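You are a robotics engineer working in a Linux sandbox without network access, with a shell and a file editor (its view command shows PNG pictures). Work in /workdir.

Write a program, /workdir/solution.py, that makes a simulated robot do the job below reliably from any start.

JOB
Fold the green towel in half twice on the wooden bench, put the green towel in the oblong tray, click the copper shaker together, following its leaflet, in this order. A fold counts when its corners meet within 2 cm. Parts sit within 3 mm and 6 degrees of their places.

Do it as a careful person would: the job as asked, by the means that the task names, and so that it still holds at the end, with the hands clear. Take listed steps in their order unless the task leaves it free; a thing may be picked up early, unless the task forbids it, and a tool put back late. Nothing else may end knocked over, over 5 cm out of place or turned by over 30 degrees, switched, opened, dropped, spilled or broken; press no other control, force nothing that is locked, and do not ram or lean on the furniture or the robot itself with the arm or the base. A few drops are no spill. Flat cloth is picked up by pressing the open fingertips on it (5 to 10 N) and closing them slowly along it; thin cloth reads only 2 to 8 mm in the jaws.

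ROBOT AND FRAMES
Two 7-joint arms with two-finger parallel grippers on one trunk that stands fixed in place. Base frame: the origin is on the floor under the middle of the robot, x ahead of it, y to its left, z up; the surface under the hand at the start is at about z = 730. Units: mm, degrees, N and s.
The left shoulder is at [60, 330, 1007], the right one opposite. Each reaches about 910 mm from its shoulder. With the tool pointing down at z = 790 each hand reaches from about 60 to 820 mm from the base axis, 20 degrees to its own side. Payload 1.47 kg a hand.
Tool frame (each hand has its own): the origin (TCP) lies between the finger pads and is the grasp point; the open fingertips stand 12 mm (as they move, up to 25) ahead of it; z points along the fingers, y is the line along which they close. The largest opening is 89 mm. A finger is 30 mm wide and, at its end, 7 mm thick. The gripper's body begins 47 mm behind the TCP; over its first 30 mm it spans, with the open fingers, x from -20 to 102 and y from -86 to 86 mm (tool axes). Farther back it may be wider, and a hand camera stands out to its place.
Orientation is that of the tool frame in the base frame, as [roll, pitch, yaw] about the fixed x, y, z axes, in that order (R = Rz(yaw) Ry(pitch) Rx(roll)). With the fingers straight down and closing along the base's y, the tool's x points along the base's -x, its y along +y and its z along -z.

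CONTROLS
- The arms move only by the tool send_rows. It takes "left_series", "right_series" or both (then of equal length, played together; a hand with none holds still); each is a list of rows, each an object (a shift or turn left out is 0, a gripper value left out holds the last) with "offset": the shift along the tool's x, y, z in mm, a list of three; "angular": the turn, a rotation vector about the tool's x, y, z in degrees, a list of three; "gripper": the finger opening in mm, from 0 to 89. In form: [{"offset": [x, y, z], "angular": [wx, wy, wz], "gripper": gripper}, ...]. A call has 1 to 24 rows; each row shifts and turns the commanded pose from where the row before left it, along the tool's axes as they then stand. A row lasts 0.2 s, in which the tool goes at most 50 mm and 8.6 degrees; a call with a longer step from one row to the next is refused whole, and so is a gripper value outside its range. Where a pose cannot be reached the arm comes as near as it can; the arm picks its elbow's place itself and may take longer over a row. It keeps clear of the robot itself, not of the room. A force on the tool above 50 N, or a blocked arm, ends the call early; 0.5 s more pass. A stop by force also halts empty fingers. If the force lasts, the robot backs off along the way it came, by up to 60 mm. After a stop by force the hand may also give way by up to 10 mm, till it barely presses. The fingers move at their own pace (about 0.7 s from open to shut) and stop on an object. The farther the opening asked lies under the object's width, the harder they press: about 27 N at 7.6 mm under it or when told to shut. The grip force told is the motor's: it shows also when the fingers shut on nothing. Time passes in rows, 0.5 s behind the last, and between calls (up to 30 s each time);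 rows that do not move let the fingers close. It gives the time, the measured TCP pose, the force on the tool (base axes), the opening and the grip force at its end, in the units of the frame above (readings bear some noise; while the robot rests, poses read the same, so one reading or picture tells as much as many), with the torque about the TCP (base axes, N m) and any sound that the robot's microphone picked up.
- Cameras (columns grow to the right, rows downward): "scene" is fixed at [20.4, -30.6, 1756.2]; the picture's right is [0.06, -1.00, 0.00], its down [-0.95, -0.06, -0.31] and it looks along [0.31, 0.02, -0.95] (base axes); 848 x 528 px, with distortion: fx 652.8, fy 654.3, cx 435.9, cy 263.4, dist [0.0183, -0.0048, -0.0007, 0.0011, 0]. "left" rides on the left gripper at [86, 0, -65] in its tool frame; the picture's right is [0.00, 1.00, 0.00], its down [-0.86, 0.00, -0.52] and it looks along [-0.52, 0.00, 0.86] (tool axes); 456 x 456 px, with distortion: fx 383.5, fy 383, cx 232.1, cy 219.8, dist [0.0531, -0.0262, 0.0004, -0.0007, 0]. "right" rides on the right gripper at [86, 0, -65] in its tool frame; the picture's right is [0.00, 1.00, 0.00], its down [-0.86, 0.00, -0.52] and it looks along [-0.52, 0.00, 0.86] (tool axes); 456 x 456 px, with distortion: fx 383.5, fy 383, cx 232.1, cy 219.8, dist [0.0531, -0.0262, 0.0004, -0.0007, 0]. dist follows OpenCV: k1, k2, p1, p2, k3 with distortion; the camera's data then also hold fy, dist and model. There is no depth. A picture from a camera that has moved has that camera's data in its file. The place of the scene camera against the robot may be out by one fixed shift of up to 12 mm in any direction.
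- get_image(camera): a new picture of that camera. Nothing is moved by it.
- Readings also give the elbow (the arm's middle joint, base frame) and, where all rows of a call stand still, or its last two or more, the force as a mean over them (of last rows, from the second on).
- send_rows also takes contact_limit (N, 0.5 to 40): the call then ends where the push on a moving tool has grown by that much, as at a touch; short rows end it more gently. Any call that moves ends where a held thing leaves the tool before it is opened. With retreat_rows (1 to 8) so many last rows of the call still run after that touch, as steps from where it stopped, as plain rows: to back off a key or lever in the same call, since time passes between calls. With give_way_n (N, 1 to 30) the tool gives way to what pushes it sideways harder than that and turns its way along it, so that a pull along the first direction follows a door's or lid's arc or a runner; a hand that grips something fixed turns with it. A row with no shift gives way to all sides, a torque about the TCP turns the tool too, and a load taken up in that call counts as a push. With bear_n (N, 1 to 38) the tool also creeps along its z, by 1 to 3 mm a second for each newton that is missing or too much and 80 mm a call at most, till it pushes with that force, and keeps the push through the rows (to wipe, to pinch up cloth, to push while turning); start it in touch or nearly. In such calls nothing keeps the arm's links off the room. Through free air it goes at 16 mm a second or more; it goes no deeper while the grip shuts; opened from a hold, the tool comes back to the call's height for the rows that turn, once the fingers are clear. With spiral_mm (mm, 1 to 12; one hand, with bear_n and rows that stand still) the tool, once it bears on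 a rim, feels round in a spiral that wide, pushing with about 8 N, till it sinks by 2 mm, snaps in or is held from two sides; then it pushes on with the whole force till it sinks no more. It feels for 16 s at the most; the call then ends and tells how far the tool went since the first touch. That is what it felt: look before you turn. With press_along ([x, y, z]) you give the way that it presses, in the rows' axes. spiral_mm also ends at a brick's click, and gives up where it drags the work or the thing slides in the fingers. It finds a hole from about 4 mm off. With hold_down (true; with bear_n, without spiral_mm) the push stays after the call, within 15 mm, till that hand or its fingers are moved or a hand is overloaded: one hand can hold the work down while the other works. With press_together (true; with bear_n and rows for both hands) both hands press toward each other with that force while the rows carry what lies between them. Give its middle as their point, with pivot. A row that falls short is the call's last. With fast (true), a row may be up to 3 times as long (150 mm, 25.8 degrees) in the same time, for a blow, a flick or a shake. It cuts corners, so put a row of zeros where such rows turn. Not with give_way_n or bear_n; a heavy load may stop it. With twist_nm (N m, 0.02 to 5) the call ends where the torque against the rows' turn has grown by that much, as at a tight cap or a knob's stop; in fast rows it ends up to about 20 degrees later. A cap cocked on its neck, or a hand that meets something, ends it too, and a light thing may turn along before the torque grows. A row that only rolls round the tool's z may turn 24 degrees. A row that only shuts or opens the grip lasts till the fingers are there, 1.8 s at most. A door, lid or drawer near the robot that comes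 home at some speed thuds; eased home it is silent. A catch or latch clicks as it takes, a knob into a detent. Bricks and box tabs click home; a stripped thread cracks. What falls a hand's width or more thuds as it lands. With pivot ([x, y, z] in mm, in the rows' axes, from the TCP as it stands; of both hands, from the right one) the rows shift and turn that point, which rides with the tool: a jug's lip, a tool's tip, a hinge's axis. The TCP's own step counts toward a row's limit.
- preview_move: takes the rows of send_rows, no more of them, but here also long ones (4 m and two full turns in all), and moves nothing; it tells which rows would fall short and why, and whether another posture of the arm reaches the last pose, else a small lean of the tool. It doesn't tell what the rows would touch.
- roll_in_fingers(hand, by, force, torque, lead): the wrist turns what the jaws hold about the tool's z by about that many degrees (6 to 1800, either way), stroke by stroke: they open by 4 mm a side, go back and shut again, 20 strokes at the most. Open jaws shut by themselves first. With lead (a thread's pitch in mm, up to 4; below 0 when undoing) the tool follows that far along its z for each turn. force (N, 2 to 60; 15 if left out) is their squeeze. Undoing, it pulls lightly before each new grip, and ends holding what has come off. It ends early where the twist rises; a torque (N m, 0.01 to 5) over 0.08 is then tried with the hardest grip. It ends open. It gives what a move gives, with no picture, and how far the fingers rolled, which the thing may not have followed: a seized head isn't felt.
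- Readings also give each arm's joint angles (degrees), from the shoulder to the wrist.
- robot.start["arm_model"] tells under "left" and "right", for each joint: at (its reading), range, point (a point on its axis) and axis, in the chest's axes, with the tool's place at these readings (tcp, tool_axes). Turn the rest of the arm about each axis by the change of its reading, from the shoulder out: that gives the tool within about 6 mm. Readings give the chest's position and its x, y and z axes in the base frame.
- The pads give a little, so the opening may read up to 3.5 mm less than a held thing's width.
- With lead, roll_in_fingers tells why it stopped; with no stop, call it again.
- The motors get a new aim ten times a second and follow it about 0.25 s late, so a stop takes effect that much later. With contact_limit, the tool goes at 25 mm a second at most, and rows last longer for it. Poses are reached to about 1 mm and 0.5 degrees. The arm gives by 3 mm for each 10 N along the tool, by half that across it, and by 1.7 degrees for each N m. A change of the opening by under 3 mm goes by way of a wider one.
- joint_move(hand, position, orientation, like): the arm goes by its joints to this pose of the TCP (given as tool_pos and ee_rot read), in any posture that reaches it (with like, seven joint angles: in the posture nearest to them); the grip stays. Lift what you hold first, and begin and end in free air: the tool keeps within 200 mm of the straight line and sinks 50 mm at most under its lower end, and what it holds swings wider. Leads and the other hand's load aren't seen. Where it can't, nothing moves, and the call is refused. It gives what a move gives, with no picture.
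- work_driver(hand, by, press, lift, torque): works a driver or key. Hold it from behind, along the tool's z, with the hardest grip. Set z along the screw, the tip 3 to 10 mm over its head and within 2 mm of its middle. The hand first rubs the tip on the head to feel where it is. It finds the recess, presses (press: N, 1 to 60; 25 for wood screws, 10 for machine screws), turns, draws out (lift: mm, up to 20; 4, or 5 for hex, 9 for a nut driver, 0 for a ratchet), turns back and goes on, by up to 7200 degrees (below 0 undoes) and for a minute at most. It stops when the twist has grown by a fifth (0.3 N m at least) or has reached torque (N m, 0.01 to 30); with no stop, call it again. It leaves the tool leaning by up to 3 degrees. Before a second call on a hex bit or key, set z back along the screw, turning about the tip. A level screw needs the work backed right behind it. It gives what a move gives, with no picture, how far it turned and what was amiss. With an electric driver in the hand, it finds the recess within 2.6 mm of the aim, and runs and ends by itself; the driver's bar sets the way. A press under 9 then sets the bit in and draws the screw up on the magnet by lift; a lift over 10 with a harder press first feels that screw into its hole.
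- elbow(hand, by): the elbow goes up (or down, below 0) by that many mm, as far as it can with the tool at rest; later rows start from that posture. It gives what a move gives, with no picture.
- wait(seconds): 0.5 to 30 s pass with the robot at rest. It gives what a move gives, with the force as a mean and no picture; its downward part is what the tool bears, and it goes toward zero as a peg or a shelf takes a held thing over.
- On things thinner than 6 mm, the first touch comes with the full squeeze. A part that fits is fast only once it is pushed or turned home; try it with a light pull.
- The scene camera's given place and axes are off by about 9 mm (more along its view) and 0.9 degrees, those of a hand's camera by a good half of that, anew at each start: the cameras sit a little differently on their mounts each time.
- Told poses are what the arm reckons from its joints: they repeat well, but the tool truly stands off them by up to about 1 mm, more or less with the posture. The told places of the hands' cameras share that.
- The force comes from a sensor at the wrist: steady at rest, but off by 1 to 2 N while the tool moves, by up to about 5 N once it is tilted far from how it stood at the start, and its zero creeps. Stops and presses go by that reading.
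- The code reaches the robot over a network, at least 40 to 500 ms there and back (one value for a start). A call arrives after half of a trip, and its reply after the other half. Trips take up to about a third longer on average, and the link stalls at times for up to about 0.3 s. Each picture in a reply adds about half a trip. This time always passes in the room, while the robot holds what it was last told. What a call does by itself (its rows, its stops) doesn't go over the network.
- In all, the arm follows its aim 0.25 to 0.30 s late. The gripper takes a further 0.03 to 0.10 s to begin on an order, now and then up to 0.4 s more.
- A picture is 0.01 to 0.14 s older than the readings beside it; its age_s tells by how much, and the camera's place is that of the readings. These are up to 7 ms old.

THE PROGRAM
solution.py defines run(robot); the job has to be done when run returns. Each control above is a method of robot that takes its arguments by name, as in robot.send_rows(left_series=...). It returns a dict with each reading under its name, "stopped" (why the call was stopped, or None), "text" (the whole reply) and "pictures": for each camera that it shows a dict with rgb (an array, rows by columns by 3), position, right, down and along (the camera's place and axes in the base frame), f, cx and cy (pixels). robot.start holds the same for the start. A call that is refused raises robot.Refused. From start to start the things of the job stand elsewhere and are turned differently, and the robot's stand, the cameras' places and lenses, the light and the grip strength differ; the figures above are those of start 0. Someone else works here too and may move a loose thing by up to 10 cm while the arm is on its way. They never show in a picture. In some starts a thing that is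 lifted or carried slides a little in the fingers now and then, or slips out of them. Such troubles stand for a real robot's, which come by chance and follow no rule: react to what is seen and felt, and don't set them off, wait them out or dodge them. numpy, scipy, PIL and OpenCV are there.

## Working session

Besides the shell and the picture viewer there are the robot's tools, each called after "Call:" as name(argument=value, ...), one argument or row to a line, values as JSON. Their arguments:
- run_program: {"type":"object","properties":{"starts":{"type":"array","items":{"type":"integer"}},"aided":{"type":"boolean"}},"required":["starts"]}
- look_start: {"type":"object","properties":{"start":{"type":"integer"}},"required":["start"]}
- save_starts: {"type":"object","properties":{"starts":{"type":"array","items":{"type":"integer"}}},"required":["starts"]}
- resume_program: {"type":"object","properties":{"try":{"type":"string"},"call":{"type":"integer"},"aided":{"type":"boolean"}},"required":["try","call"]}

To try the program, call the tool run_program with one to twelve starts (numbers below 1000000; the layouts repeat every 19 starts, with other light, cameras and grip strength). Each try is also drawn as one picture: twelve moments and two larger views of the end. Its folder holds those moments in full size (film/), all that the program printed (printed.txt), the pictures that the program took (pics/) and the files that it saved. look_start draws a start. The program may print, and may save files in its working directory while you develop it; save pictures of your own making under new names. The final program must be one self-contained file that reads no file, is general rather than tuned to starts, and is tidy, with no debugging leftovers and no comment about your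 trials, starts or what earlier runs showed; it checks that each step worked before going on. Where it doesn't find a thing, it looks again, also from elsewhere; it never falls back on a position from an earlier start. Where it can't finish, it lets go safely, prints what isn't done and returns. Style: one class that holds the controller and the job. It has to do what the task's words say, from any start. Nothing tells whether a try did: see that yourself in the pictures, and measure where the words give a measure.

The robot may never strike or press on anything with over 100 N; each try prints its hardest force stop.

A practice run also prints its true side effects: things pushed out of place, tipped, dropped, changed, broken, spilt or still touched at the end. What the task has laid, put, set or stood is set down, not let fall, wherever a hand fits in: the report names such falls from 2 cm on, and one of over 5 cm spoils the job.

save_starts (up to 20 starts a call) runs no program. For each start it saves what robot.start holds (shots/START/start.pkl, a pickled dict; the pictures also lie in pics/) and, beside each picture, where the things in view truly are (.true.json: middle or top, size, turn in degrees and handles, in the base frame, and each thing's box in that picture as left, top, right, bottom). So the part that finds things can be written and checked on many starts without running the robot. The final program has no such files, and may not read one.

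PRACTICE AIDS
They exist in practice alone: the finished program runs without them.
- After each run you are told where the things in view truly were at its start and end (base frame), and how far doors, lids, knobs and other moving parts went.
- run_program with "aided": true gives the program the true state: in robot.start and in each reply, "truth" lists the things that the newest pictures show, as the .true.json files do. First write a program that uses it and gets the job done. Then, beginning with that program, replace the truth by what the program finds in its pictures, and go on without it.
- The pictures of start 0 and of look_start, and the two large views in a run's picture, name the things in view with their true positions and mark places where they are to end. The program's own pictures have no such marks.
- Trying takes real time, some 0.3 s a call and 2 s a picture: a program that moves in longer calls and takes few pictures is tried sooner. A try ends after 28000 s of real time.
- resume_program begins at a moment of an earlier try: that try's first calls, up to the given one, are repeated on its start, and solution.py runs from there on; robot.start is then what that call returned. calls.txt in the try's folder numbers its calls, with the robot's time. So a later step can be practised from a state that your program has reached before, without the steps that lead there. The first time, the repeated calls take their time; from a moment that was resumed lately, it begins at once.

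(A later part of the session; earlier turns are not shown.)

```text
truly, at the start (base frame, mm): green towel middle [605.0, -71.0, 731.0], its own corners [[763.0, 144.0, 731.0], [462.0, 147.0, 731.0], [454.0, -276.0, 731.0], [754.0, -279.0, 732.0]], 100% lying open; wooden bench top [699.0, -351.0, 730.0], turned 90.0 degrees; tray top [581.0, 280.0, 734.0], turned -90.0 degrees; shaker boot middle [582.0, -407.0, 739.0], turned -4.0 degrees; shaker tin middle [494.0, -433.0, 774.0], turned 82.0 degrees; strainer middle [498.0, -350.0, 737.0], turned -172.0 degrees; shaker dome middle [674.0, -408.0, 751.0], turned 83.0 degrees; shaker cap middle [574.0, -480.0, 739.0], turned -71.0 degrees; blue box inner wall middle [578.0, -551.0, 731.0], turned to 0.0 degrees (shut 90.0, open 0.0); blue box right front ear middle [463.0, -604.0, 731.0], turned to -0.0 degrees (shut 90.0, open 0.0); blue box wall top middle [578.0, -578.0, 731.0], turned to -0.0 degrees (shut 90.0, open 0.0); blue box front wall middle [578.0, -605.0, 731.0], turned to -0.0 degrees (shut 90.0, open 0.0); blue box right side middle [463.0, -716.0, 731.0], turned to 0.0 degrees (shut 90.0, open 0.0); blue box left front ear middle [694.0, -604.0, 731.0], turned to -0.0 degrees (shut 90.0, open 0.0); blue box middle [578.0, -716.0, 731.0], turned -180.0 degrees; brandy middle [762.0, -529.0, 739.0], turned -90.0 degrees
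truly, at the end (base frame, mm): green towel middle [585.0, 285.0, 739.0], its own corners [[493.0, 206.0, 736.0], [490.0, 211.0, 735.0], [486.0, 206.0, 746.0], [480.0, 219.0, 741.0]], 27% lying open; wooden bench top [699.0, -351.0, 730.0], turned 90.0 degrees; tray top [582.0, 277.0, 734.0], turned -90.0 degrees; shaker boot middle [586.0, -407.0, 739.0], turned -4.0 degrees; shaker tin middle [587.0, -407.0, 778.0], turned 82.0 degrees; shaker dome middle [587.0, -407.0, 833.0], turned 83.0 degrees; shaker cap middle [587.0, -407.0, 854.0], turned -47.0 degrees; blue box right front ear middle [463.0, -604.0, 731.0], turned to -0.0 degrees (shut 90.0, open 0.0); ring handle middle [555.0, 480.0, 760.0], turned 90.0 degrees; cover ring middle [555.0, 555.0, 736.0], turned 90.0 degrees; foot collar middle [555.0, 630.0, 745.0], turned 90.0 degrees; blue box inner wall middle [578.0, -551.0, 731.0], turned to 0.0 degrees (shut 90.0, open 0.0); blue box right side middle [463.0, -716.0, 731.0], turned to 0.0 degrees (shut 90.0, open 0.0); blue box wall top middle [578.0, -578.0, 731.0], turned to -0.0 degrees (shut 90.0, open 0.0); blue box front wall middle [578.0, -605.0, 731.0], turned to -0.0 degrees (shut 90.0, open 0.0); green shot cup middle [640.0, 480.0, 758.0], turned 90.0 degrees
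truly, parts that move: blue box inner wall turns from 90 (shut) to 0 (open) degrees: 0 at the start, 0 to 0 on the way, 0 at the end; blue box right front ear turns from 90 (shut) to 0 (open) degrees: -0 at the start, -0 to -0 on the way, -0 at the end; blue box wall top turns from 90 (shut) to 0 (open) degrees: -0 at the start, -0 to -0 on the way, -0 at the end; blue box front wall turns from 90 (shut) to 0 (open) degrees: -0 at the start, -0 to -0 on the way, -0 at the end; blue box right side turns from 90 (shut) to 0 (open) degrees: 0 at the start, 0 to 0 on the way, 0 at the end; blue box left front ear turns from 90 (shut) to 0 (open) degrees: -0 at the start, -0 to -0 on the way, -0 at the end; blue box left side turns from 90 (shut) to 0 (open) degrees: 0 at the start, 0 to 0 on the way, 0 at the end

start 180: the program ran to its end; ended at 546 s after 256 calls; force stops 0; side effects: none; picture: runs/133_start180/film.png
truly, at the start (base frame, mm): green towel middle [534.0, 84.0, 731.0], its own corners [[697.0, 295.0, 731.0], [397.0, 305.0, 731.0], [378.0, -117.0, 731.0], [678.0, -127.0, 732.0]], 100% lying open; wooden bench top [649.0, -201.0, 730.0], turned 90.0 degrees; tray top [559.0, 409.0, 734.0], turned -90.0 degrees; shaker boot middle [574.0, -214.0, 739.0], turned 88.0 degrees; shaker tin middle [545.0, -310.0, 774.0], turned -145.0 degrees; strainer middle [430.0, -239.0, 737.0], turned 93.0 degrees; shaker dome middle [692.0, -240.0, 751.0], turned 143.0 degrees; shaker cap middle [414.0, -318.0, 739.0], turned 138.0 degrees; blue box inner wall middle [528.0, -401.0, 731.0], turned to 0.0 degrees (shut 90.0, open 0.0); blue box wall top middle [528.0, -428.0, 731.0], turned to -0.0 degrees (shut 90.0, open 0.0); blue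 box right front ear middle [413.0, -454.0, 731.0], turned to -0.0 degrees (shut 90.0, open 0.0); blue box front wall middle [528.0, -455.0, 731.0], turned to -0.0 degrees (shut 90.0, open 0.0); blue box left front ear middle [644.0, -454.0, 731.0], turned to -0.0 degrees (shut 90.0, open 0.0); brandy middle [712.0, -379.0, 739.0], turned -90.0 degrees; blue box right side middle [413.0, -566.0, 731.0], turned to 0.0 degrees (shut 90.0, open 0.0); blue box middle [528.0, -566.0, 731.0], turned -180.0 degrees
truly, at the end (base frame, mm): green towel middle [562.0, 413.0, 739.0], its own corners [[459.0, 343.0, 737.0], [461.0, 343.0, 735.0], [464.0, 345.0, 742.0], [459.0, 341.0, 738.0]], 26% lying open; wooden bench top [649.0, -201.0, 730.0], turned 90.0 degrees; tray top [560.0, 410.0, 734.0], turned -90.0 degrees; shaker boot middle [578.0, -213.0, 739.0], turned 88.0 degrees; shaker tin middle [580.0, -213.0, 778.0], turned -143.0 degrees; shaker dome middle [580.0, -213.0, 833.0], turned 138.0 degrees; shaker cap middle [580.0, -213.0, 853.0], turned 142.0 degrees; blue box right front ear middle [413.0, -454.0, 731.0], turned to -0.0 degrees (shut 90.0, open 0.0); blue box right side middle [413.0, -566.0, 731.0], turned to 0.0 degrees (shut 90.0, open 0.0); blue box front wall middle [528.0, -455.0, 731.0], turned to -0.0 degrees (shut 90.0, open 0.0); blue box wall top middle [528.0, -428.0, 731.0], turned to -0.0 degrees (shut 90.0, open 0.0); ring handle middle [505.0, 630.0, 760.0], turned 90.0 degrees; blue box right back ear middle [413.0, -676.0, 731.0], turned to 0.0 degrees (shut 90.0, open 0.0); blue box inner wall middle [528.0, -401.0, 731.0], turned to 0.0 degrees (shut 90.0, open 0.0); blue box middle [528.0, -566.0, 731.0], turned -180.0 degrees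; oblong tray middle [560.0, 410.0, 740.0], turned -90.0 degrees
truly, parts that move: blue box inner wall turns from 90 (shut) to 0 (open) degrees: 0 at the start, 0 to 0 on the way, 0 at the end; blue box wall top turns from 90 (shut) to 0 (open) degrees: -0 at the start, -0 to -0 on the way, -0 at the end; blue box right front ear turns from 90 (shut) to 0 (open) degrees: -0 at the start, -0 to -0 on the way, -0 at the end; blue box front wall turns from 90 (shut) to 0 (open) degrees: -0 at the start, -0 to -0 on the way, -0 at the end; blue box left front ear turns from 90 (shut) to 0 (open) degrees: -0 at the start, -0 to -0 on the way, -0 at the end; blue box right side turns from 90 (shut) to 0 (open) degrees: 0 at the start, 0 to 0 on the way, 0 at the end; blue box right back ear turns from 90 (shut) to 0 (open) degrees: 0 at the start, 0 to 0 on the way, 0 at the end; blue box back wall turns from 90 (shut) to 0 (open) degrees: -0 at the start, -0 to -0 on the way, -0 at the end

start 181: the program ran to its end; ended at 518 s after 290 calls; force stops 0; side effects: none; picture: runs/133_start181/film.png
truly, at the start (base frame, mm): green towel middle [451.0, 96.0, 731.0], its own corners [[603.0, 313.0, 731.0], [307.0, 310.0, 734.0], [302.0, -111.0, 731.0], [602.0, -110.0, 732.0]], 100% lying open; wooden bench top [549.0, -201.0, 730.0], turned 90.0 degrees; tray top [432.0, 408.0, 734.0], turned -91.0 degrees; shaker boot middle [479.0, -192.0, 739.0], turned -111.0 degrees; shaker tin middle [436.0, -315.0, 774.0], turned -77.0 degrees; strainer middle [346.0, -190.0, 737.0], turned 67.0 degrees; shaker dome middle [568.0, -259.0, 751.0], turned -180.0 degrees; shaker cap middle [281.0, -282.0, 739.0], turned -101.0 degrees; blue box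 inner wall middle [428.0, -401.0, 731.0], turned to 0.0 degrees (shut 90.0, open 0.0); blue box wall top middle [428.0, -428.0, 731.0], turned to -0.0 degrees (shut 90.0, open 0.0); blue box front wall middle [428.0, -455.0, 731.0], turned to -0.0 degrees (shut 90.0, open 0.0); blue box left front ear middle [544.0, -454.0, 731.0], turned to -0.0 degrees (shut 90.0, open 0.0); brandy middle [612.0, -380.0, 739.0], turned -90.0 degrees; blue box right front ear middle [313.0, -454.0, 731.0], turned to -0.0 degrees (shut 90.0, open 0.0); curacao middle [612.0, -485.0, 739.0], turned -90.0 degrees; blue box middle [428.0, -566.0, 731.0], turned -180.0 degrees
truly, at the end (base frame, mm): green towel middle [451.0, 431.0, 739.0], its own corners [[357.0, 347.0, 737.0], [357.0, 353.0, 735.0], [364.0, 347.0, 743.0], [358.0, 349.0, 739.0]], 27% lying open; tray top [431.0, 435.0, 734.0], turned -91.0 degrees; shaker boot middle [481.0, -191.0, 739.0], turned -111.0 degrees; shaker tin middle [482.0, -191.0, 778.0], turned -77.0 degrees; shaker dome middle [482.0, -191.0, 833.0], turned -180.0 degrees; shaker cap middle [482.0, -191.0, 853.0], turned -102.0 degrees; blue box right front ear middle [313.0, -454.0, 731.0], turned to -0.0 degrees (shut 90.0, open 0.0); blue box right side middle [313.0, -566.0, 731.0], turned to 0.0 degrees (shut 90.0, open 0.0); blue box front wall middle [428.0, -455.0, 731.0], turned to -0.0 degrees (shut 90.0, open 0.0); oblong tray middle [431.0, 435.0, 740.0], turned -91.0 degrees; blue box wall top middle [428.0, -428.0, 731.0], turned to -0.0 degrees (shut 90.0, open 0.0); blue box inner wall middle [428.0, -401.0, 731.0], turned to 0.0 degrees (shut 90.0, open 0.0); ring handle middle [405.0, 630.0, 760.0], turned 90.0 degrees; blue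 box middle [428.0, -566.0, 731.0], turned -180.0 degrees; blue box right back ear middle [313.0, -676.0, 731.0], turned to 0.0 degrees (shut 90.0, open 0.0); green shot cup middle [490.0, 630.0, 758.0], turned 90.0 degrees
truly, parts that move: blue box inner wall turns from 90 (shut) to 0 (open) degrees: 0 at the start, 0 to 0 on the way, 0 at the end; blue box wall top turns from 90 (shut) to 0 (open) degrees: -0 at the start, -0 to -0 on the way, -0 at the end; blue box front wall turns from 90 (shut) to 0 (open) degrees: -0 at the start, -0 to -0 on the way, -0 at the end; blue box left front ear turns from 90 (shut) to 0 (open) degrees: -0 at the start, -0 to -0 on the way, -0 at the end; blue box right front ear turns from 90 (shut) to 0 (open) degrees: -0 at the start, -0 to -0 on the way, -0 at the end; blue box right side turns from 90 (shut) to 0 (open) degrees: 0 at the start, 0 to 0 on the way, 0 at the end; blue box left side turns from 90 (shut) to 0 (open) degrees: 0 at the start, 0 to 0 on the way, 0 at the end; blue box right back ear turns from 90 (shut) to 0 (open) degrees: 0 at the start, 0 to 0 on the way, 0 at the end

start 182: the program ran to its end; ended at 587 s after 295 calls; force stops 0; side effects: none; picture: runs/133_start182/film.png
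truly, at the start (base frame, mm): green towel middle [455.0, 79.0, 731.0], its own corners [[613.0, 294.0, 731.0], [312.0, 297.0, 731.0], [304.0, -126.0, 731.0], [604.0, -129.0, 732.0]], 100% lying open; wooden bench top [549.0, -201.0, 730.0], turned 90.0 degrees; shaker boot middle [399.0, -235.0, 739.0], turned 20.0 degrees; shaker tin middle [576.0, -190.0, 774.0], turned -179.0 degrees; strainer middle [301.0, -185.0, 737.0], turned -153.0 degrees; shaker dome middle [519.0, -306.0, 751.0], turned 52.0 degrees; shaker cap middle [339.0, -308.0, 739.0], turned 168.0 degrees; blue box inner wall middle [428.0, -401.0, 731.0], turned to 0.0 degrees (shut 90.0, open 0.0); blue box wall top middle [428.0, -428.0, 731.0], turned to -0.0 degrees (shut 90.0, open 0.0); blue box front wall middle [428.0, -455.0, 731.0], turned to -0.0 degrees (shut 90.0, open 0.0); shaker leaflet middle [750.0, -113.0, 863.0], turned -90.0 degrees; brandy middle [612.0, -380.0, 739.0], turned -90.0 degrees; blue box right front ear middle [313.0, -454.0, 731.0], turned to -0.0 degrees (shut 90.0, open 0.0); blue box left front ear middle [544.0, -454.0, 731.0], turned to -0.0 degrees (shut 90.0, open 0.0); oblong tray middle [468.0, 415.0, 740.0], turned -89.0 degrees; curacao middle [612.0, -485.0, 739.0], turned -90.0 degrees
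truly, at the end (base frame, mm): green towel middle [476.0, 416.0, 740.0], its own corners [[382.0, 341.0, 736.0], [377.0, 344.0, 735.0], [383.0, 339.0, 744.0], [380.0, 339.0, 738.0]], 25% lying open; wooden bench top [549.0, -201.0, 730.0], turned 90.0 degrees; tray top [469.0, 416.0, 734.0], turned -89.0 degrees; shaker boot middle [402.0, -233.0, 739.0], turned 20.0 degrees; shaker tin middle [403.0, -233.0, 778.0], turned 180.0 degrees; shaker dome middle [403.0, -233.0, 833.0], turned 52.0 degrees; shaker cap middle [403.0, -233.0, 853.0], turned 168.0 degrees; blue box right front ear middle [313.0, -454.0, 731.0], turned to -0.0 degrees (shut 90.0, open 0.0); blue box right side middle [313.0, -566.0, 731.0], turned to 0.0 degrees (shut 90.0, open 0.0); blue box front wall middle [428.0, -455.0, 731.0], turned to -0.0 degrees (shut 90.0, open 0.0); blue box wall top middle [428.0, -428.0, 731.0], turned to -0.0 degrees (shut 90.0, open 0.0); blue box inner wall middle [428.0, -401.0, 731.0], turned to 0.0 degrees (shut 90.0, open 0.0); ring handle middle [405.0, 630.0, 760.0], turned 90.0 degrees; blue box middle [428.0, -566.0, 731.0], turned -180.0 degrees; oblong tray middle [469.0, 416.0, 740.0], turned -89.0 degrees; blue box right back ear middle [313.0, -676.0, 731.0], turned to 0.0 degrees (shut 90.0, open 0.0)
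truly, parts that move: blue box inner wall turns from 90 (shut) to 0 (open) degrees: 0 at the start, 0 to 0 on the way, 0 at the end; blue box wall top turns from 90 (shut) to 0 (open) degrees: -0 at the start, -0 to -0 on the way, -0 at the end; blue box front wall turns from 90 (shut) to 0 (open) degrees: -0 at the start, -0 to -0 on the way, -0 at the end; blue box right front ear turns from 90 (shut) to 0 (open) degrees: -0 at the start, -0 to -0 on the way, -0 at the end; blue box left front ear turns from 90 (shut) to 0 (open) degrees: -0 at the start, -0 to -0 on the way, -0 at the end; blue box right side turns from 90 (shut) to 0 (open) degrees: 0 at the start, 0 to 0 on the way, 0 at the end; blue box right back ear turns from 90 (shut) to 0 (open) degrees: 0 at the start, 0 to 0 on the way, 0 at the end; blue box back wall turns from 90 (shut) to 0 (open) degrees: -0 at the start, -0 to -0 on the way, -0 at the end

start 183: the program ran to its end; ended at 509 s after 266 calls; force stops 0; side effects: none; picture: runs/133_start183/film.png
truly, at the start (base frame, mm): green towel middle [628.0, -33.0, 731.0], its own corners [[782.0, 183.0, 731.0], [483.0, 182.0, 731.0], [481.0, -240.0, 731.0], [780.0, -237.0, 737.0]], 100% lying open; wooden bench top [699.0, -301.0, 730.0], turned 90.0 degrees; tray top [627.0, 312.0, 734.0], turned -92.0 degrees; shaker boot middle [593.0, -331.0, 739.0], turned -48.0 degrees; shaker tin middle [471.0, -272.0, 774.0], turned -22.0 degrees; strainer middle [492.0, -374.0, 737.0], turned 16.0 degrees; shaker dome middle [708.0, -354.0, 751.0], turned 151.0 degrees; shaker cap middle [629.0, -422.0, 739.0], turned -102.0 degrees; blue box inner wall middle [578.0, -501.0, 731.0], turned to 0.0 degrees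 (shut 90.0, open 0.0); blue box wall top middle [578.0, -528.0, 731.0], turned to -0.0 degrees (shut 90.0, open 0.0); blue box right front ear middle [462.0, -554.0, 731.0], turned to -0.0 degrees (shut 90.0, open 0.0); blue box front wall middle [578.0, -556.0, 731.0], turned to -0.0 degrees (shut 90.0, open 0.0); blue box left front ear middle [694.0, -554.0, 731.0], turned to -0.0 degrees (shut 90.0, open 0.0); blue box right side middle [462.0, -666.0, 731.0], turned to 0.0 degrees (shut 90.0, open 0.0); brandy middle [762.0, -480.0, 739.0], turned -90.0 degrees; blue box middle [578.0, -666.0, 731.0], turned 180.0 degrees
truly, at the end (base frame, mm): green towel middle [634.0, 309.0, 738.0], its own corners [[534.0, 227.0, 737.0], [535.0, 231.0, 735.0], [546.0, 231.0, 742.0], [539.0, 232.0, 741.0]], 26% lying open; wooden bench top [699.0, -301.0, 730.0], turned 90.0 degrees; tray top [622.0, 312.0, 734.0], turned -91.0 degrees; shaker boot middle [595.0, -331.0, 739.0], turned -48.0 degrees; shaker tin middle [596.0, -331.0, 778.0], turned -22.0 degrees; shaker dome middle [596.0, -331.0, 833.0], turned 152.0 degrees; shaker cap middle [596.0, -331.0, 853.0], turned -103.0 degrees; blue box right front ear middle [462.0, -554.0, 731.0], turned to -0.0 degrees (shut 90.0, open 0.0); ring handle middle [555.0, 530.0, 760.0], turned 90.0 degrees; blue box right side middle [462.0, -666.0, 731.0], turned to 0.0 degrees (shut 90.0, open 0.0); blue box inner wall middle [578.0, -501.0, 731.0], turned to 0.0 degrees (shut 90.0, open 0.0); blue box wall top middle [578.0, -528.0, 731.0], turned to -0.0 degrees (shut 90.0, open 0.0); cover ring middle [555.0, 605.0, 736.0], turned 90.0 degrees; blue box front wall middle [578.0, -556.0, 731.0], turned to -0.0 degrees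 (shut 90.0, open 0.0)
truly, parts that move: blue box inner wall turns from 90 (shut) to 0 (open) degrees: 0 at the start, 0 to 0 on the way, 0 at the end; blue box wall top turns from 90 (shut) to 0 (open) degrees: -0 at the start, -0 to -0 on the way, -0 at the end; blue box right front ear turns from 90 (shut) to 0 (open) degrees: -0 at the start, -0 to -0 on the way, -0 at the end; blue box front wall turns from 90 (shut) to 0 (open) degrees: -0 at the start, -0 to -0 on the way, -0 at the end; blue box left front ear turns from 90 (shut) to 0 (open) degrees: -0 at the start, -0 to -0 on the way, -0 at the end; blue box right side turns from 90 (shut) to 0 (open) degrees: 0 at the start, 0 to 0 on the way, 0 at the end; blue box left side turns from 90 (shut) to 0 (open) degrees: 0 at the start, 0 to 0 on the way, 0 at the end

start 184: the program ran to its end; ended at 457 s after 262 calls; force stops 0; side effects: none; picture: runs/133_start184/film.png
truly, at the start (base frame, mm): green towel middle [610.0, -12.0, 731.0], its own corners [[770.0, 201.0, 731.0], [470.0, 207.0, 731.0], [457.0, -215.0, 731.0], [757.0, -221.0, 732.0]], 100% lying open; wooden bench top [699.0, -301.0, 730.0], turned 90.0 degrees; tray top [557.0, 325.0, 734.0], turned -92.0 degrees; shaker boot middle [616.0, -306.0, 739.0], turned -133.0 degrees; shaker tin middle [642.0, -427.0, 774.0], turned -113.0 degrees; strainer middle [518.0, -366.0, 737.0], turned -82.0 degrees; shaker dome middle [738.0, -314.0, 751.0], turned 172.0 degrees; shaker cap middle [448.0, -403.0, 739.0], turned 95.0 degrees; blue box right front ear middle [463.0, -554.0, 731.0], turned to -0.0 degrees (shut 90.0, open 0.0); blue box inner wall middle [578.0, -501.0, 731.0], turned to 0.0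 degrees (shut 90.0, open 0.0); blue box wall top middle [578.0, -528.0, 731.0], turned to -0.0 degrees (shut 90.0, open 0.0)
truly, at the end (base frame, mm): green towel middle [565.0, 320.0, 738.0], its own corners [[467.0, 243.0, 737.0], [463.0, 247.0, 735.0], [474.0, 242.0, 741.0], [467.0, 244.0, 739.0]], 27% lying open; wooden bench top [699.0, -301.0, 730.0], turned 90.0 degrees; tray top [553.0, 324.0, 734.0], turned -92.0 degrees; shaker boot middle [619.0, -305.0, 739.0], turned -134.0 degrees; shaker tin middle [620.0, -305.0, 778.0], turned -113.0 degrees; shaker dome middle [620.0, -305.0, 833.0], turned 172.0 degrees; shaker cap middle [621.0, -305.0, 854.0], turned 96.0 degrees; blue box right front ear middle [463.0, -554.0, 731.0], turned to -0.0 degrees (shut 90.0, open 0.0); ring handle middle [555.0, 530.0, 760.0], turned 90.0 degrees; blue box right side middle [463.0, -666.0, 731.0], turned to 0.0 degrees (shut 90.0, open 0.0); blue box inner wall middle [578.0, -501.0, 731.0], turned to 0.0 degrees (shut 90.0, open 0.0); blue box wall top middle [578.0, -528.0, 731.0], turned to -0.0 degrees (shut 90.0, open 0.0); cover ring middle [555.0, 605.0, 736.0], turned 90.0 degrees; oblong tray middle [553.0, 324.0, 740.0], turned -92.0 degrees; blue box front wall middle [578.0, -555.0, 731.0], turned to -0.0 degrees (shut 90.0, open 0.0)
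truly, parts that move: blue box right front ear turns from 90 (shut) to 0 (open) degrees: -0 at the start, -0 to -0 on the way, -0 at the end; blue box inner wall turns from 90 (shut) to 0 (open) degrees: 0 at the start, 0 to 0 on the way, 0 at the end; blue box wall top turns from 90 (shut) to 0 (open) degrees: -0 at the start, -0 to -0 on the way, -0 at the end; blue box front wall turns from 90 (shut) to 0 (open) degrees: -0 at the start, -0 to -0 on the way, -0 at the end; blue box right side turns from 90 (shut) to 0 (open) degrees: 0 at the start, 0 to 0 on the way, 0 at the end; blue box left front ear turns from 90 (shut) to 0 (open) degrees: -0 at the start, -0 to -0 on the way, -0 at the end; blue box left side turns from 90 (shut) to 0 (open) degrees: 0 at the start, 0 to 0 on the way, 0 at the end; blue box right back ear turns from 90 (shut) to 0 (open) degrees: 0 at the start, 0 to 0 on the way, 0 at the end
```

```bash
cd /workdir; cmp solution.py dev/final_133.py && echo same; wc -c runs/133_start*/printed.txt; ls runs | tail -15
```

```text
same
0 runs/133_start173/printed.txt
0 runs/133_start174/printed.txt
0 runs/133_start175/printed.txt
0 runs/133_start176/printed.txt
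0 runs/133_start177/printed.txt
0 runs/133_start178/printed.txt
0 runs/133_start179/printed.txt
0 runs/133_start180/printed.txt
0 runs/133_start181/printed.txt
0 runs/133_start182/printed.txt
0 runs/133_start183/printed.txt
0 runs/133_start184/printed.txt
0 total
132_start37
132_start6
132_start9
133_start173
133_start174
133_start175
133_start176
133_start177
133_start178
133_start179
133_start180
133_start181
133_start182
133_start183
133_start184
```

```bash
cd /workdir; ls runs/133_start179; ls runs/133_start179/film
```

```text
calls.txt
film
film.png
pics
printed.txt
solution.py
00_0s.png
01_21s.png
02_45s.png
03_84s.png
04_108s.png
05_137s.png
06_160s.png
07_202s.png
08_254s.png
09_359s.png
10_453s.png
11_540s.png
```

```bash
cd /workdir; sed -n 1,460p solution.py
```

```text
"""Fold the towel twice, lay it in the tray and click the shaker together.

Lengths are in mm and angles in degrees, in the robot's base frame. A pose is the vector
[x, y, z, heading, tilt x, tilt y]: the heading is the way the hand camera stands out, and the
tilt is a rotation vector that leans the fingers away from straight down.
"""
from collections import namedtuple
from types import SimpleNamespace

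import cv2
import numpy as np
from scipy.optimize import least_squares
from scipy.spatial import cKDTree
from scipy.spatial.transform import Rotation

HANDS = ("left", "right")
SIDE = {"left": 1, "right": -1}
OTHER = {"left": "right", "right": "left"}
BENCH_Z = 730.0
LAYER = 1.5
CLOTH_Z = BENCH_Z + LAYER
REACH = 718.0
OPEN = 89.0
CLEAR = 185.0
CAMERA_PLACE = np.array([86.0, 0.0, -65.0])
CAMERA_SLANT = 31.2
HAND_BOXES = [[(-22, -86, -120), (22, 86, -42)], [(0, -32, -110), (104, 32, -47)], [(-46, -46, -300), (46, 46, -80)]]
RAISE = 72.0
MOUNT_SPREAD = np.array([5.0, 5.0, 8.0, 0.5, 0.5, 0.5])
FOLD_SLACK = 26.0
ARCH = np.linspace(0.0, 1.0, 16)
# The pinches tried in turn on the end of the once folded towel: depth, lane, tilt, greatest thickness in the jaws.
END_PINCHES = ((41, 66, 0.5, 9.3), (43, 72, 0.5, 9.3), (40, 60, 0.5, 9.3), (46, 68, 0.5, 9.7), (37, 64, 0.5, 9.7),
               (43, 56, 0.5, 14), (47, 66, 2.0, 14))
TRAY_SIZE = np.array([268.0, 203.0])
TRAY_CORNER = 14.0
TRAY_FLOOR_Z = BENCH_Z + 4.0
TRAY_RIM_Z = BENCH_Z + 20.0

# The shaker's parts in the leaflet's order. rings: radius and height of the circles that make the outline;
# lip: those of its sharpest edge, across which the colour `mix` rises outward; seat: the foot's height in
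# the finished shaker; hold: how far above the foot the fingertips end; rests: the tilts at which it can lie
# with another outline than upright; marked: whether its top has dark marks, if only they tell it from its foot.
Part = namedtuple("Part", "name colour size rings lip mix seat hold snaps rests marked", defaults=(False, (), None))
PARTS = (
    Part("boot", "black", 58, rings=[(29, 0), (29, 18)], lip=[(29, 0), (29, 18)], mix=(1, 1, 1),
         seat=0.0, hold=4.0),
    Part("tin", "copper", 58, rings=[(22.5, 0), (29, 88)], lip=[(27.5, 88)], mix=(1, 0, 0),
         seat=4.0, hold=60.0, rests=(86, 180)),
    Part("strainer", "pale", 58, rings=[(25, 0), (29, 13.5)], lip=[(29, 13)], mix=(1, 0, -1),
         seat=80.0, hold=7.0, marked=True),
    Part("dome", "copper", 63, rings=[(31.5, 0), (31, 12), (25, 25), (14, 43)], lip=[(11.5, 43)], mix=(1, 0, -1),
         seat=81.5, hold=2.5, snaps=True, rests=(118, 180)),
    Part("cap", "copper", 34, rings=[(17, 0), (16.5, 19)], lip=[(17, 0), (16.5, 18)], mix=(0, 1, 1),
         seat=113.0, hold=5.0, snaps=True, rests=(91,), marked=False),
)


# ---------------------------------------------------------------- geometry

def wrap(angle, period=360.0):
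    return (angle + period / 2) % period - period / 2


def bearing(v):
    return float(np.degrees(np.arctan2(v[1], v[0])))


def direction(angle):
    return np.array([np.cos(np.radians(angle)), np.sin(np.radians(angle))])


def across(v):
    return np.array([-v[1], v[0]])


def unit(v):
    return np.asarray(v, float) / np.linalg.norm(v)


def distance(a, b):
    return float(np.hypot(a[0] - b[0], a[1] - b[1]))


def pose(xy, z, heading, tilt=(0.0, 0.0)):
    return np.array([xy[0], xy[1], z, heading, tilt[0], tilt[1]], float)


def shifted(p, xy=(0.0, 0.0), z=0.0):
    return p + np.array([xy[0], xy[1], z, 0.0, 0.0, 0.0])


def lean(toward, angle):
    """The tilt that points the fingers by `angle` toward the bearing `toward`."""
    return -across(direction(toward)) * angle


def axes(p):
    upright = Rotation.from_euler("xz", [180.0, p[3]], degrees=True)
    return (Rotation.from_rotvec([p[4], p[5], 0.0], degrees=True) * upright).as_matrix()


def tips(opening):
    """How far the fingertips stand ahead of the TCP; they swing forward as the jaws shut."""
    return float(np.sqrt(55.0 ** 2 - (opening / 2 - 9.5) ** 2) - 30.0)


def view_pose(target, height, heading, slant=0.0):
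    """The pose from which the hand camera, `height` above the bench, looks at `target`."""
    p = pose((0, 0), 0, heading, lean(heading, CAMERA_SLANT - slant))
    camera = np.append(target[:2] + direction(heading) * height * np.tan(np.radians(slant)), BENCH_Z + height)
    p[:3] = camera - axes(p) @ CAMERA_PLACE
    return p


def circle(count):
    return direction(np.arange(count) * 360.0 / count).T


def room(p, opening, points):
    """The least distance of these points from the hand at this pose; below 0 inside it."""
    boxes = np.array([[(-15, -opening / 2 - 14, -40), (15, opening / 2 + 14, tips(opening))]] + HAND_BOXES)
    local = ((points - p[:3]) @ axes(p))[:, None]
    return float(np.maximum(boxes[:, 0] - local, local - boxes[:, 1]).max(-1).min(initial=1000.0))


# ---------------------------------------------------------------- cameras

def make_view(picture, mount=np.zeros(6)):
    """A picture with its camera model; `mount` corrects the camera's place and turn."""
    told = Rotation.from_matrix(np.array([picture[k] for k in ("right", "down", "along")], float).T)
    return SimpleNamespace(
        rgb=np.ascontiguousarray(picture["rgb"]),
        matrix=np.array([[picture["f"], 0, picture["cx"]],
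                         [0, picture.get("fy", picture["f"]), picture["cy"]], [0, 0, 1.0]]),
        dist=np.array(picture.get("dist", np.zeros(5)), float),
        position=np.array(picture["position"], float) + told.apply(mount[:3]),
        frame=(told * Rotation.from_rotvec(mount[3:], degrees=True)).as_matrix())


def at_height(xy, z):
    xy = np.asarray(xy, float)
    return np.concatenate([xy, np.full(xy.shape[:-1] + (1,), float(z))], -1)


def project(view, points):
    local = (points - view.position) @ view.frame
    depth = np.maximum(local[..., 2], 1.0)
    x, y = np.clip(local[..., 0] / depth, -1.3, 1.3), np.clip(local[..., 1] / depth, -1.3, 1.3)
    k1, k2, p1, p2, k3 = view.dist
    r2 = x * x + y * y
    gain = 1 + r2 * (k1 + r2 * (k2 + r2 * k3))
    u = x * gain + 2 * p1 * x * y + p2 * (r2 + 2 * x * x)
    v = y * gain + 2 * p2 * x * y + p1 * (r2 + 2 * y * y)
    return np.stack([u, v], -1) * np.diag(view.matrix)[:2] + view.matrix[:2, 2]


def in_view(view, pixels):
    return ((pixels > 4) & (pixels < np.array(view.rgb.shape[1::-1]) - 5)).all(-1)


def on_plane(view, pixels, z):
    flat = cv2.undistortPoints(np.asarray(pixels, float).reshape(-1, 1, 2), view.matrix, view.dist)[:, 0]
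    rays = at_height(flat, 1.0) @ view.frame.T
    return view.position[:2] + rays[:, :2] * ((z - view.position[2]) / rays[:, 2])[:, None]


def sample(view, points, image=None):
    pixels = project(view, points).astype(np.float32)
    return cv2.remap(view.rgb if image is None else image, pixels, None, cv2.INTER_LINEAR)


def plan_grid(origin, size, z, scale=1.0):
    """The points of a plan view at height z: x along the columns, y along the rows."""
    x, y = np.meshgrid(origin[0] + np.arange(0, size[0], scale), origin[1] + np.arange(0, size[1], scale))
    return at_height(np.dstack([x, y]), z)


def disc(radius):
    return cv2.getStructuringElement(cv2.MORPH_ELLIPSE, (2 * radius + 1, 2 * radius + 1))


def chroma(rgb, blur=1.0):
    """Log ratios of red to green and of green to blue, and the log brightness."""
    log = np.log(cv2.GaussianBlur(rgb.astype(np.float32), (0, 0), blur) + 6.0)
    return log[..., 0] - log[..., 1], log[..., 1] - log[..., 2], log.mean(-1)


def largest_blob(mask):
    outlines = cv2.findContours(mask.astype(np.uint8), cv2.RETR_EXTERNAL, cv2.CHAIN_APPROX_NONE)[0]
    blob = np.zeros(mask.shape, np.uint8)
    if outlines:
        cv2.drawContours(blob, [max(outlines, key=cv2.contourArea)], -1, 1, -1)
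    return blob


def peak(three):
    """Where the parabola through three samples has its top, from the middle one."""
    a, b, c = three
    return float(0.5 * (a - c) / min(a - 2 * b + c, -1e-9))


def rough_mount(pictures, middle):
    """The mount correction under which the towel's outline is the same in all pictures."""
    outlines = []
    for view in map(make_view, pictures):
        towel = see_towel(view, middle)
        if towel is None:
            return np.zeros(6)
        pixels = project(view, at_height(towel.outline, CLOTH_Z))
        outlines.append(pixels[in_view(view, pixels)])

    def strays(m):
        lines = [on_plane(make_view(picture, m), pixels, CLOTH_Z) for picture, pixels in zip(pictures, outlines)]
        return np.append(cKDTree(lines[0]).query(np.concatenate(lines[1:])[::8])[0], 2 * m / MOUNT_SPREAD)

    return least_squares(strays, np.zeros(6), loss="cauchy", f_scale=3.0, x_scale=MOUNT_SPREAD, max_nfev=40).x


def fit_mount(pictures, middle):
    """The mount correction under which the towel's checks fall on the same places in all pictures."""
    origin, size, half = np.asarray(middle) - 300.0, 600, 16
    grid = plan_grid(origin, (size, size), CLOTH_Z)
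    mount = rough_mount(pictures, middle)
    for search in (12, 5):
        views = [make_view(picture, mount) for picture in pictures]
        plans = [sample(view, grid) for view in views]
        insides = [cv2.erode(towel_mask(plan), disc(half + 3)) for plan in plans]
        greys = [cv2.GaussianBlur(plan[..., 0].astype(np.float32), (0, 0), 1.0) for plan in plans]
        marks = cv2.goodFeaturesToTrack(greys[0], 80, 0.1, 25, mask=insides[0], blockSize=15)
        if marks is None:
            return None
        pairs, wide = [], half + search
        for k in range(1, len(views)):
            found = []
            for u, v in marks[:, 0].astype(int):
                if not insides[k][v, u] or min(u, v) < wide or max(u, v) >= size - wide:
                    continue
                score = cv2.matchTemplate(greys[k][v - wide:v + wide + 1, u - wide:u + wide + 1],
                                          greys[0][v - half:v + half + 1, u - half:u + half + 1],
                                          cv2.TM_CCOEFF_NORMED)
                _, best, _, (i, j) = cv2.minMaxLoc(score)
                if best > 0.8 and 0 < min(i, j) and max(i, j) < 2 * search:
                    found.append([[u, v], [u + i - search + peak(score[j, i - 1:i + 2]),
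                                           v + j - search + peak(score[j - 1:j + 2, i])]])
            if len(found) < 6:
                return None
            points = at_height(origin + np.array(found), CLOTH_Z)
            pairs.append((pictures[k], project(views[0], points[:, 0]), project(views[k], points[:, 1])))

        def misfit(m):
            first = make_view(pictures[0], m)
            gaps = [on_plane(first, a, CLOTH_Z) - on_plane(make_view(picture, m), b, CLOTH_Z)
                    for picture, a, b in pairs]
            return np.append(np.concatenate(gaps), m / MOUNT_SPREAD)

        mount = least_squares(misfit, mount, loss="soft_l1").x
    return mount if np.median(np.abs(misfit(mount))) < 1.0 else None


# ---------------------------------------------------------------- seeing the towel and the tray

def towel_mask(plan, scale=1.0):
    red, yellow, light = chroma(plan, 0.8)
    green = cv2.morphologyEx(((red < -0.2) & (yellow > 0.08)).astype(np.uint8), cv2.MORPH_OPEN, disc(1))
    reach = max(2, round(7 / scale))
    body = largest_blob(cv2.morphologyEx(green, cv2.MORPH_CLOSE, disc(reach)))
    near = cv2.dilate(body, disc(reach))
    around = (cv2.dilate(near, disc(2 * reach)) > near) & (yellow > 0.15)
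    if not around.any():
        return body
    wood, cloth = np.median(red[around]), np.median(red[(green & body) > 0])
    dyed = (red < (wood + cloth) / 2 + 0.05) & (yellow > 0.05)
    stripe = (red < wood - 0.13) & (yellow > 0.05) & (light > np.median(light[body > 0]))
    mask = cv2.morphologyEx(((dyed | stripe) & (near > 0)).astype(np.uint8) | body, cv2.MORPH_CLOSE, disc(2))
    return largest_blob(cv2.morphologyEx(mask, cv2.MORPH_OPEN, disc(2)))


def see_towel(view, middle, z=CLOTH_Z, span=640, scale=1.0):
    """The towel's outline and axes around `middle`, or None. `sides`: the lengths of the left, right and near side."""
    origin = np.asarray(middle[:2], float) - span / 2
    mask = towel_mask(sample(view, plan_grid(origin, (span, span), z, scale)), scale)
    if mask.mean() < 1 / 150:
        return None
    outline = cv2.findContours(mask, cv2.RETR_EXTERNAL, cv2.CHAIN_APPROX_NONE)[0][0][:, 0] * scale + origin
    centre, _, turn = cv2.minAreaRect(outline.astype(np.float32))
    towel = SimpleNamespace(
        view=view, outline=outline, middle=np.array(centre), ahead=direction(wrap(turn, 90)),
        whole=bool(in_view(view, project(view, at_height(outline, z))).all()))
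    towel.left = across(towel.ahead)
    towel.left = unit(sum(side * corner(towel, end, side) for end in (1, -1) for side in (1, -1)))
    towel.ahead = -across(towel.left)
    towel.sides = np.array([distance(corner(towel, 1, side), corner(towel, -1, side)) for side in (1, -1)]
                           + [distance(corner(towel, -1, 1), corner(towel, -1, -1))])
    return towel


def corner(towel, end, side):
    """The far (end 1) or near (-1), left (side 1) or right (-1) corner of the outline."""
    return towel.outline[np.argmax(towel.outline @ (end * towel.ahead + side * towel.left))]


def edge_point(towel, point, outward):
    """`point` moved along `outward` onto the towel's edge, as wide as a finger sees it."""
    along, aside = (towel.outline - point) @ outward, (towel.outline - point) @ across(outward)
    lanes = [along[np.abs(aside - lane) < 1.5] for lane in range(-15, 16, 3)]
    reaches = [lane.max() for lane in lanes if len(lane)]
    return point + outward * np.percentile(reaches or [0.0], 75)


def weave(view, origin, first, second, size, z):
    """A plan of the towel's pattern, free of shading, that runs from `origin` along two directions."""
    steps = plan_grid((0, 0), size, 0.0)
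    points = origin + steps[..., :1] * first + steps[..., 1:2] * second
    return chroma(sample(view, at_height(points, z)), 1.3)[0]


def see_top_corner(towel, flat, z):
    """The folded towel's uppermost corner, and the way from it out to the near and right edges of the lower layers.

    That corner is known by the pattern that it showed on the `flat` towel. As the pattern repeats, a match farther
    in counts only where it is much the better one.
    """
    pattern = weave(flat.view, corner(flat, -1, -1) + 4 * (flat.left + flat.ahead), flat.left, flat.ahead,
                    (88, 44), CLOTH_Z)
    close = towel.outline[np.linalg.norm(towel.outline - corner(towel, -1, -1), axis=1) < 25]
    tip, matches = sum(way * (close @ way).min() for way in (towel.ahead, towel.left)), []
    for turn in range(-24, 25, 2):
        ahead = direction(bearing(towel.ahead) + turn)
        seen = weave(towel.view, tip - 3 * (ahead + across(ahead)), ahead, across(ahead), (156, 78), z)
        scores = cv2.matchTemplate(seen, pattern, cv2.TM_CCOEFF_NORMED)
        scores[:, 39:] -= 0.27
        _, score, _, (u, v) = cv2.minMaxLoc(scores)
        matches.append((score - v / 200, (7 - u) * ahead + (7 - v) * across(ahead)))
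    score, way = max(matches, key=lambda match: match[0])
    if score < 0.35:
        raise RuntimeError("the towel's uppermost corner is not seen")
    return tip - way, way


# ---------------------------------------------------------------- seeing the shaker's parts

def ramp(value, low, high):
    return np.clip((value - low) / (high - low), 0.0, 1.0).astype(np.float32)


def colour_maps(view):
    """How much each pixel looks like each material, judged against the wood in the same picture."""
    red, yellow, light = chroma(view.rgb, 0.8)
    wood = (red > 0.03) & (red < 0.35) & (yellow > 0.18) & (yellow < 0.55) & (light > 3.9)
    if wood.mean() < 0.01:
        wood[:] = True
    red, yellow, light = (channel - np.median(channel[wood]) for channel in (red, yellow, light))
    grey = ramp(red + yellow, -0.13, -0.28) * ramp(red, -0.38, -0.3)
    return {"copper": ramp(red, 0.08, 0.25),
            "black": ramp(light, -0.55, -0.85) * ramp(red, 0.2, 0.05) * ramp(red, -0.55, -0.4),
            "dyed": ramp(red, -0.3, -0.38),
            "pale": grey * ramp(light, -0.95, -0.7)}


def silhouette(view, rings, places, count=32):
    """Points on the outline of a thing at each of `places`, and the ways out from it, on the bench's plane.

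    Each ring is level and has a radius, a height and perhaps an x and y shift from the thing's place.
    """
    normals = circle(count)
    radius, height, shifts = rings[:, 0], rings[:, 1], rings[:, 2:] if rings.shape[1] > 2 else 0.0
    zoom = (view.position[2] - BENCH_Z) / (view.position[2] - BENCH_Z - height)
    centres = view.position[:2] + (places[:, None] + shifts - view.position[:2]) * zoom[:, None]
    outermost = np.argmax(centres @ normals.T + (radius * zoom)[:, None], axis=1)
    rim = np.take_along_axis(centres, outermost[..., None], 1) + (radius * zoom)[outermost][..., None] * normals
    return rim, normals


def likeness(view, colour, rings, places):
    """For each place, how well the outline of these rings parts the given colour from others, from 0 to 1."""
    rim, normals = silhouette(view, rings, places)
    inner, close, outer = (sample(view, at_height(rim + way * normals, BENCH_Z), colour) for way in (-3.5, -1.0, 2.5))
    core = sample(view, at_height((rim + rim.mean(1, keepdims=True)) / 2, BENCH_Z), colour)
    return np.maximum(np.maximum(inner, close) - outer, 0).mean(1) * (0.8 + 0.2 * core.mean(1))


def fit_lip(view, part, place, foot):
    """`place` moved so that the part's lip falls on its edge in the picture, and the share of it that does."""
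    image = cv2.GaussianBlur(view.rgb.astype(np.float32) @ np.float32(part.mix), (0, 0), 0.7)
    rings, ways = np.add(part.lip, (0, foot)), np.arange(-4.0, 4.1, 0.25)
    for _ in range(3):
        rim, normals = silhouette(view, rings, place[None], 72)
        moved = silhouette(view, rings, place + np.eye(2), 72)[0]
        slopes = np.column_stack([*((moved - rim) * normals).sum(-1), np.ones(72)])
        profiles = sample(view, at_height(rim[0][:, None] + ways[:, None] * normals[:, None], BENCH_Z), image)
        rises = np.maximum(np.gradient(profiles, axis=1), 1e-3)
        weights = (rises / rises.max(1, keepdims=True)) ** 6
        edges = weights @ ways / weights.sum(1)
        trust = ramp(rises.max(1), 0.0, np.median(rises.max(1)) / 2)
        fit = least_squares(lambda x: trust * (slopes @ x - edges), np.zeros(3), loss="cauchy", f_scale=0.4)
        place = place + fit.x[:2]
    return place, np.mean(trust * (np.abs(slopes @ fit.x - edges) < 0.8))


def outline_rings(part, stacked):
    """The rings of the part on the bench, or of all that has its colour once it tops the shaker."""
    if not stacked:
        return np.array(part.rings, float)
    below = PARTS[:PARTS.index(part) + 1]
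    return np.concatenate([np.add(other.rings, (0, other.seat)) for other in below if other.colour == part.colour])


def see_parts(views, parts, top, around, span, least):
    """The places of those `parts` that stand upright within `span` of `around`; `top` tops the shaker."""
    colours = [colour_maps(view) for view in views]
    grid = plan_grid(np.asarray(around) - span, (2 * span, 2 * span), BENCH_Z, min(3.0, span / 12))
    found = {}
    for part in parts:
        rings = outline_rings(part, part == top)
        middles = grid + [0.0, 0.0, rings[-len(part.rings):, 1].mean()]
        likely = sum(sample(view, middles, cv2.blur(colour[part.colour], (61, 61)))
                     for view, colour in zip(views, colours)) > 0.05
        for place in found.values():
            likely &= np.linalg.norm(grid[..., :2] - place, axis=2) > 25 + part.rings[0][0]
        places = grid[likely][:30000, :2]
        if len(places):
            scores = [likeness(view, colour[part.colour], rings, places) for view, colour in zip(views, colours)]
            scores = np.sort(scores, axis=0)[-2:].mean(0)
            if scores.max() > least:
                found[part.name] = places[np.argmax(scores)]
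    return found


def fallen_rings(part, tilt, toward):
    """The part as rings of no radius when its top is tipped by `tilt` toward a bearing; the last is its waist."""
    waist = min(part.hold + 4, part.rings[-1][1] / 2)
    points = [at_height(radius * circle(18), height - waist) for radius, height in part.rings] + [np.zeros((1, 3))]
    x, y, z = Rotation.from_euler("yz", [tilt, toward], degrees=True).apply(np.concatenate(points)).T
    return np.column_stack([0 * z, z - z.min(), x, y])


def waist_grasp(part, tilt, place, heading, pitch):
    """The pose, pitched toward its heading, whose fingertips hold the tipped part by its waist, clear of the bench."""
    lowest = 8 * direction(pitch)[0] + 15 * abs(direction(pitch)[1]) + 2
    p = pose(place, BENCH_Z + max(fallen_rings(part, tilt, 0.0)[-1, 1], lowest), heading, lean(heading, pitch))
    p[:3] -= axes(p)[:, 2] * (tips(part.size) - 8)
    return p


def see_lie(views, part, around, span):
    """How the part most likely lies within `span` of `around`: (likeness, tilt, bearing of its top, x, y)."""
    colours = [colour_maps(view)[part.colour] for view in views]

    def best(places, tilts, bearings):
        choices = []
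        for tilt in tilts:
            for toward in bearings if tilt % 180 else [0.0]:
                scores = [likeness(view, colour, fallen_rings(part, tilt, toward), places)
                          for view, colour in zip(views, colours)]
                scores = np.average(np.sort(scores, axis=0), axis=0, weights=[1, 3, 3])
                choices.append((scores.max(), tilt, toward, *places[np.argmax(scores)]))
        return max(choices)

    grid = plan_grid(np.asarray(around) - span, (2 * span, 2 * span), BENCH_Z + part.rings[-1][1] / 3, 3.0)
```

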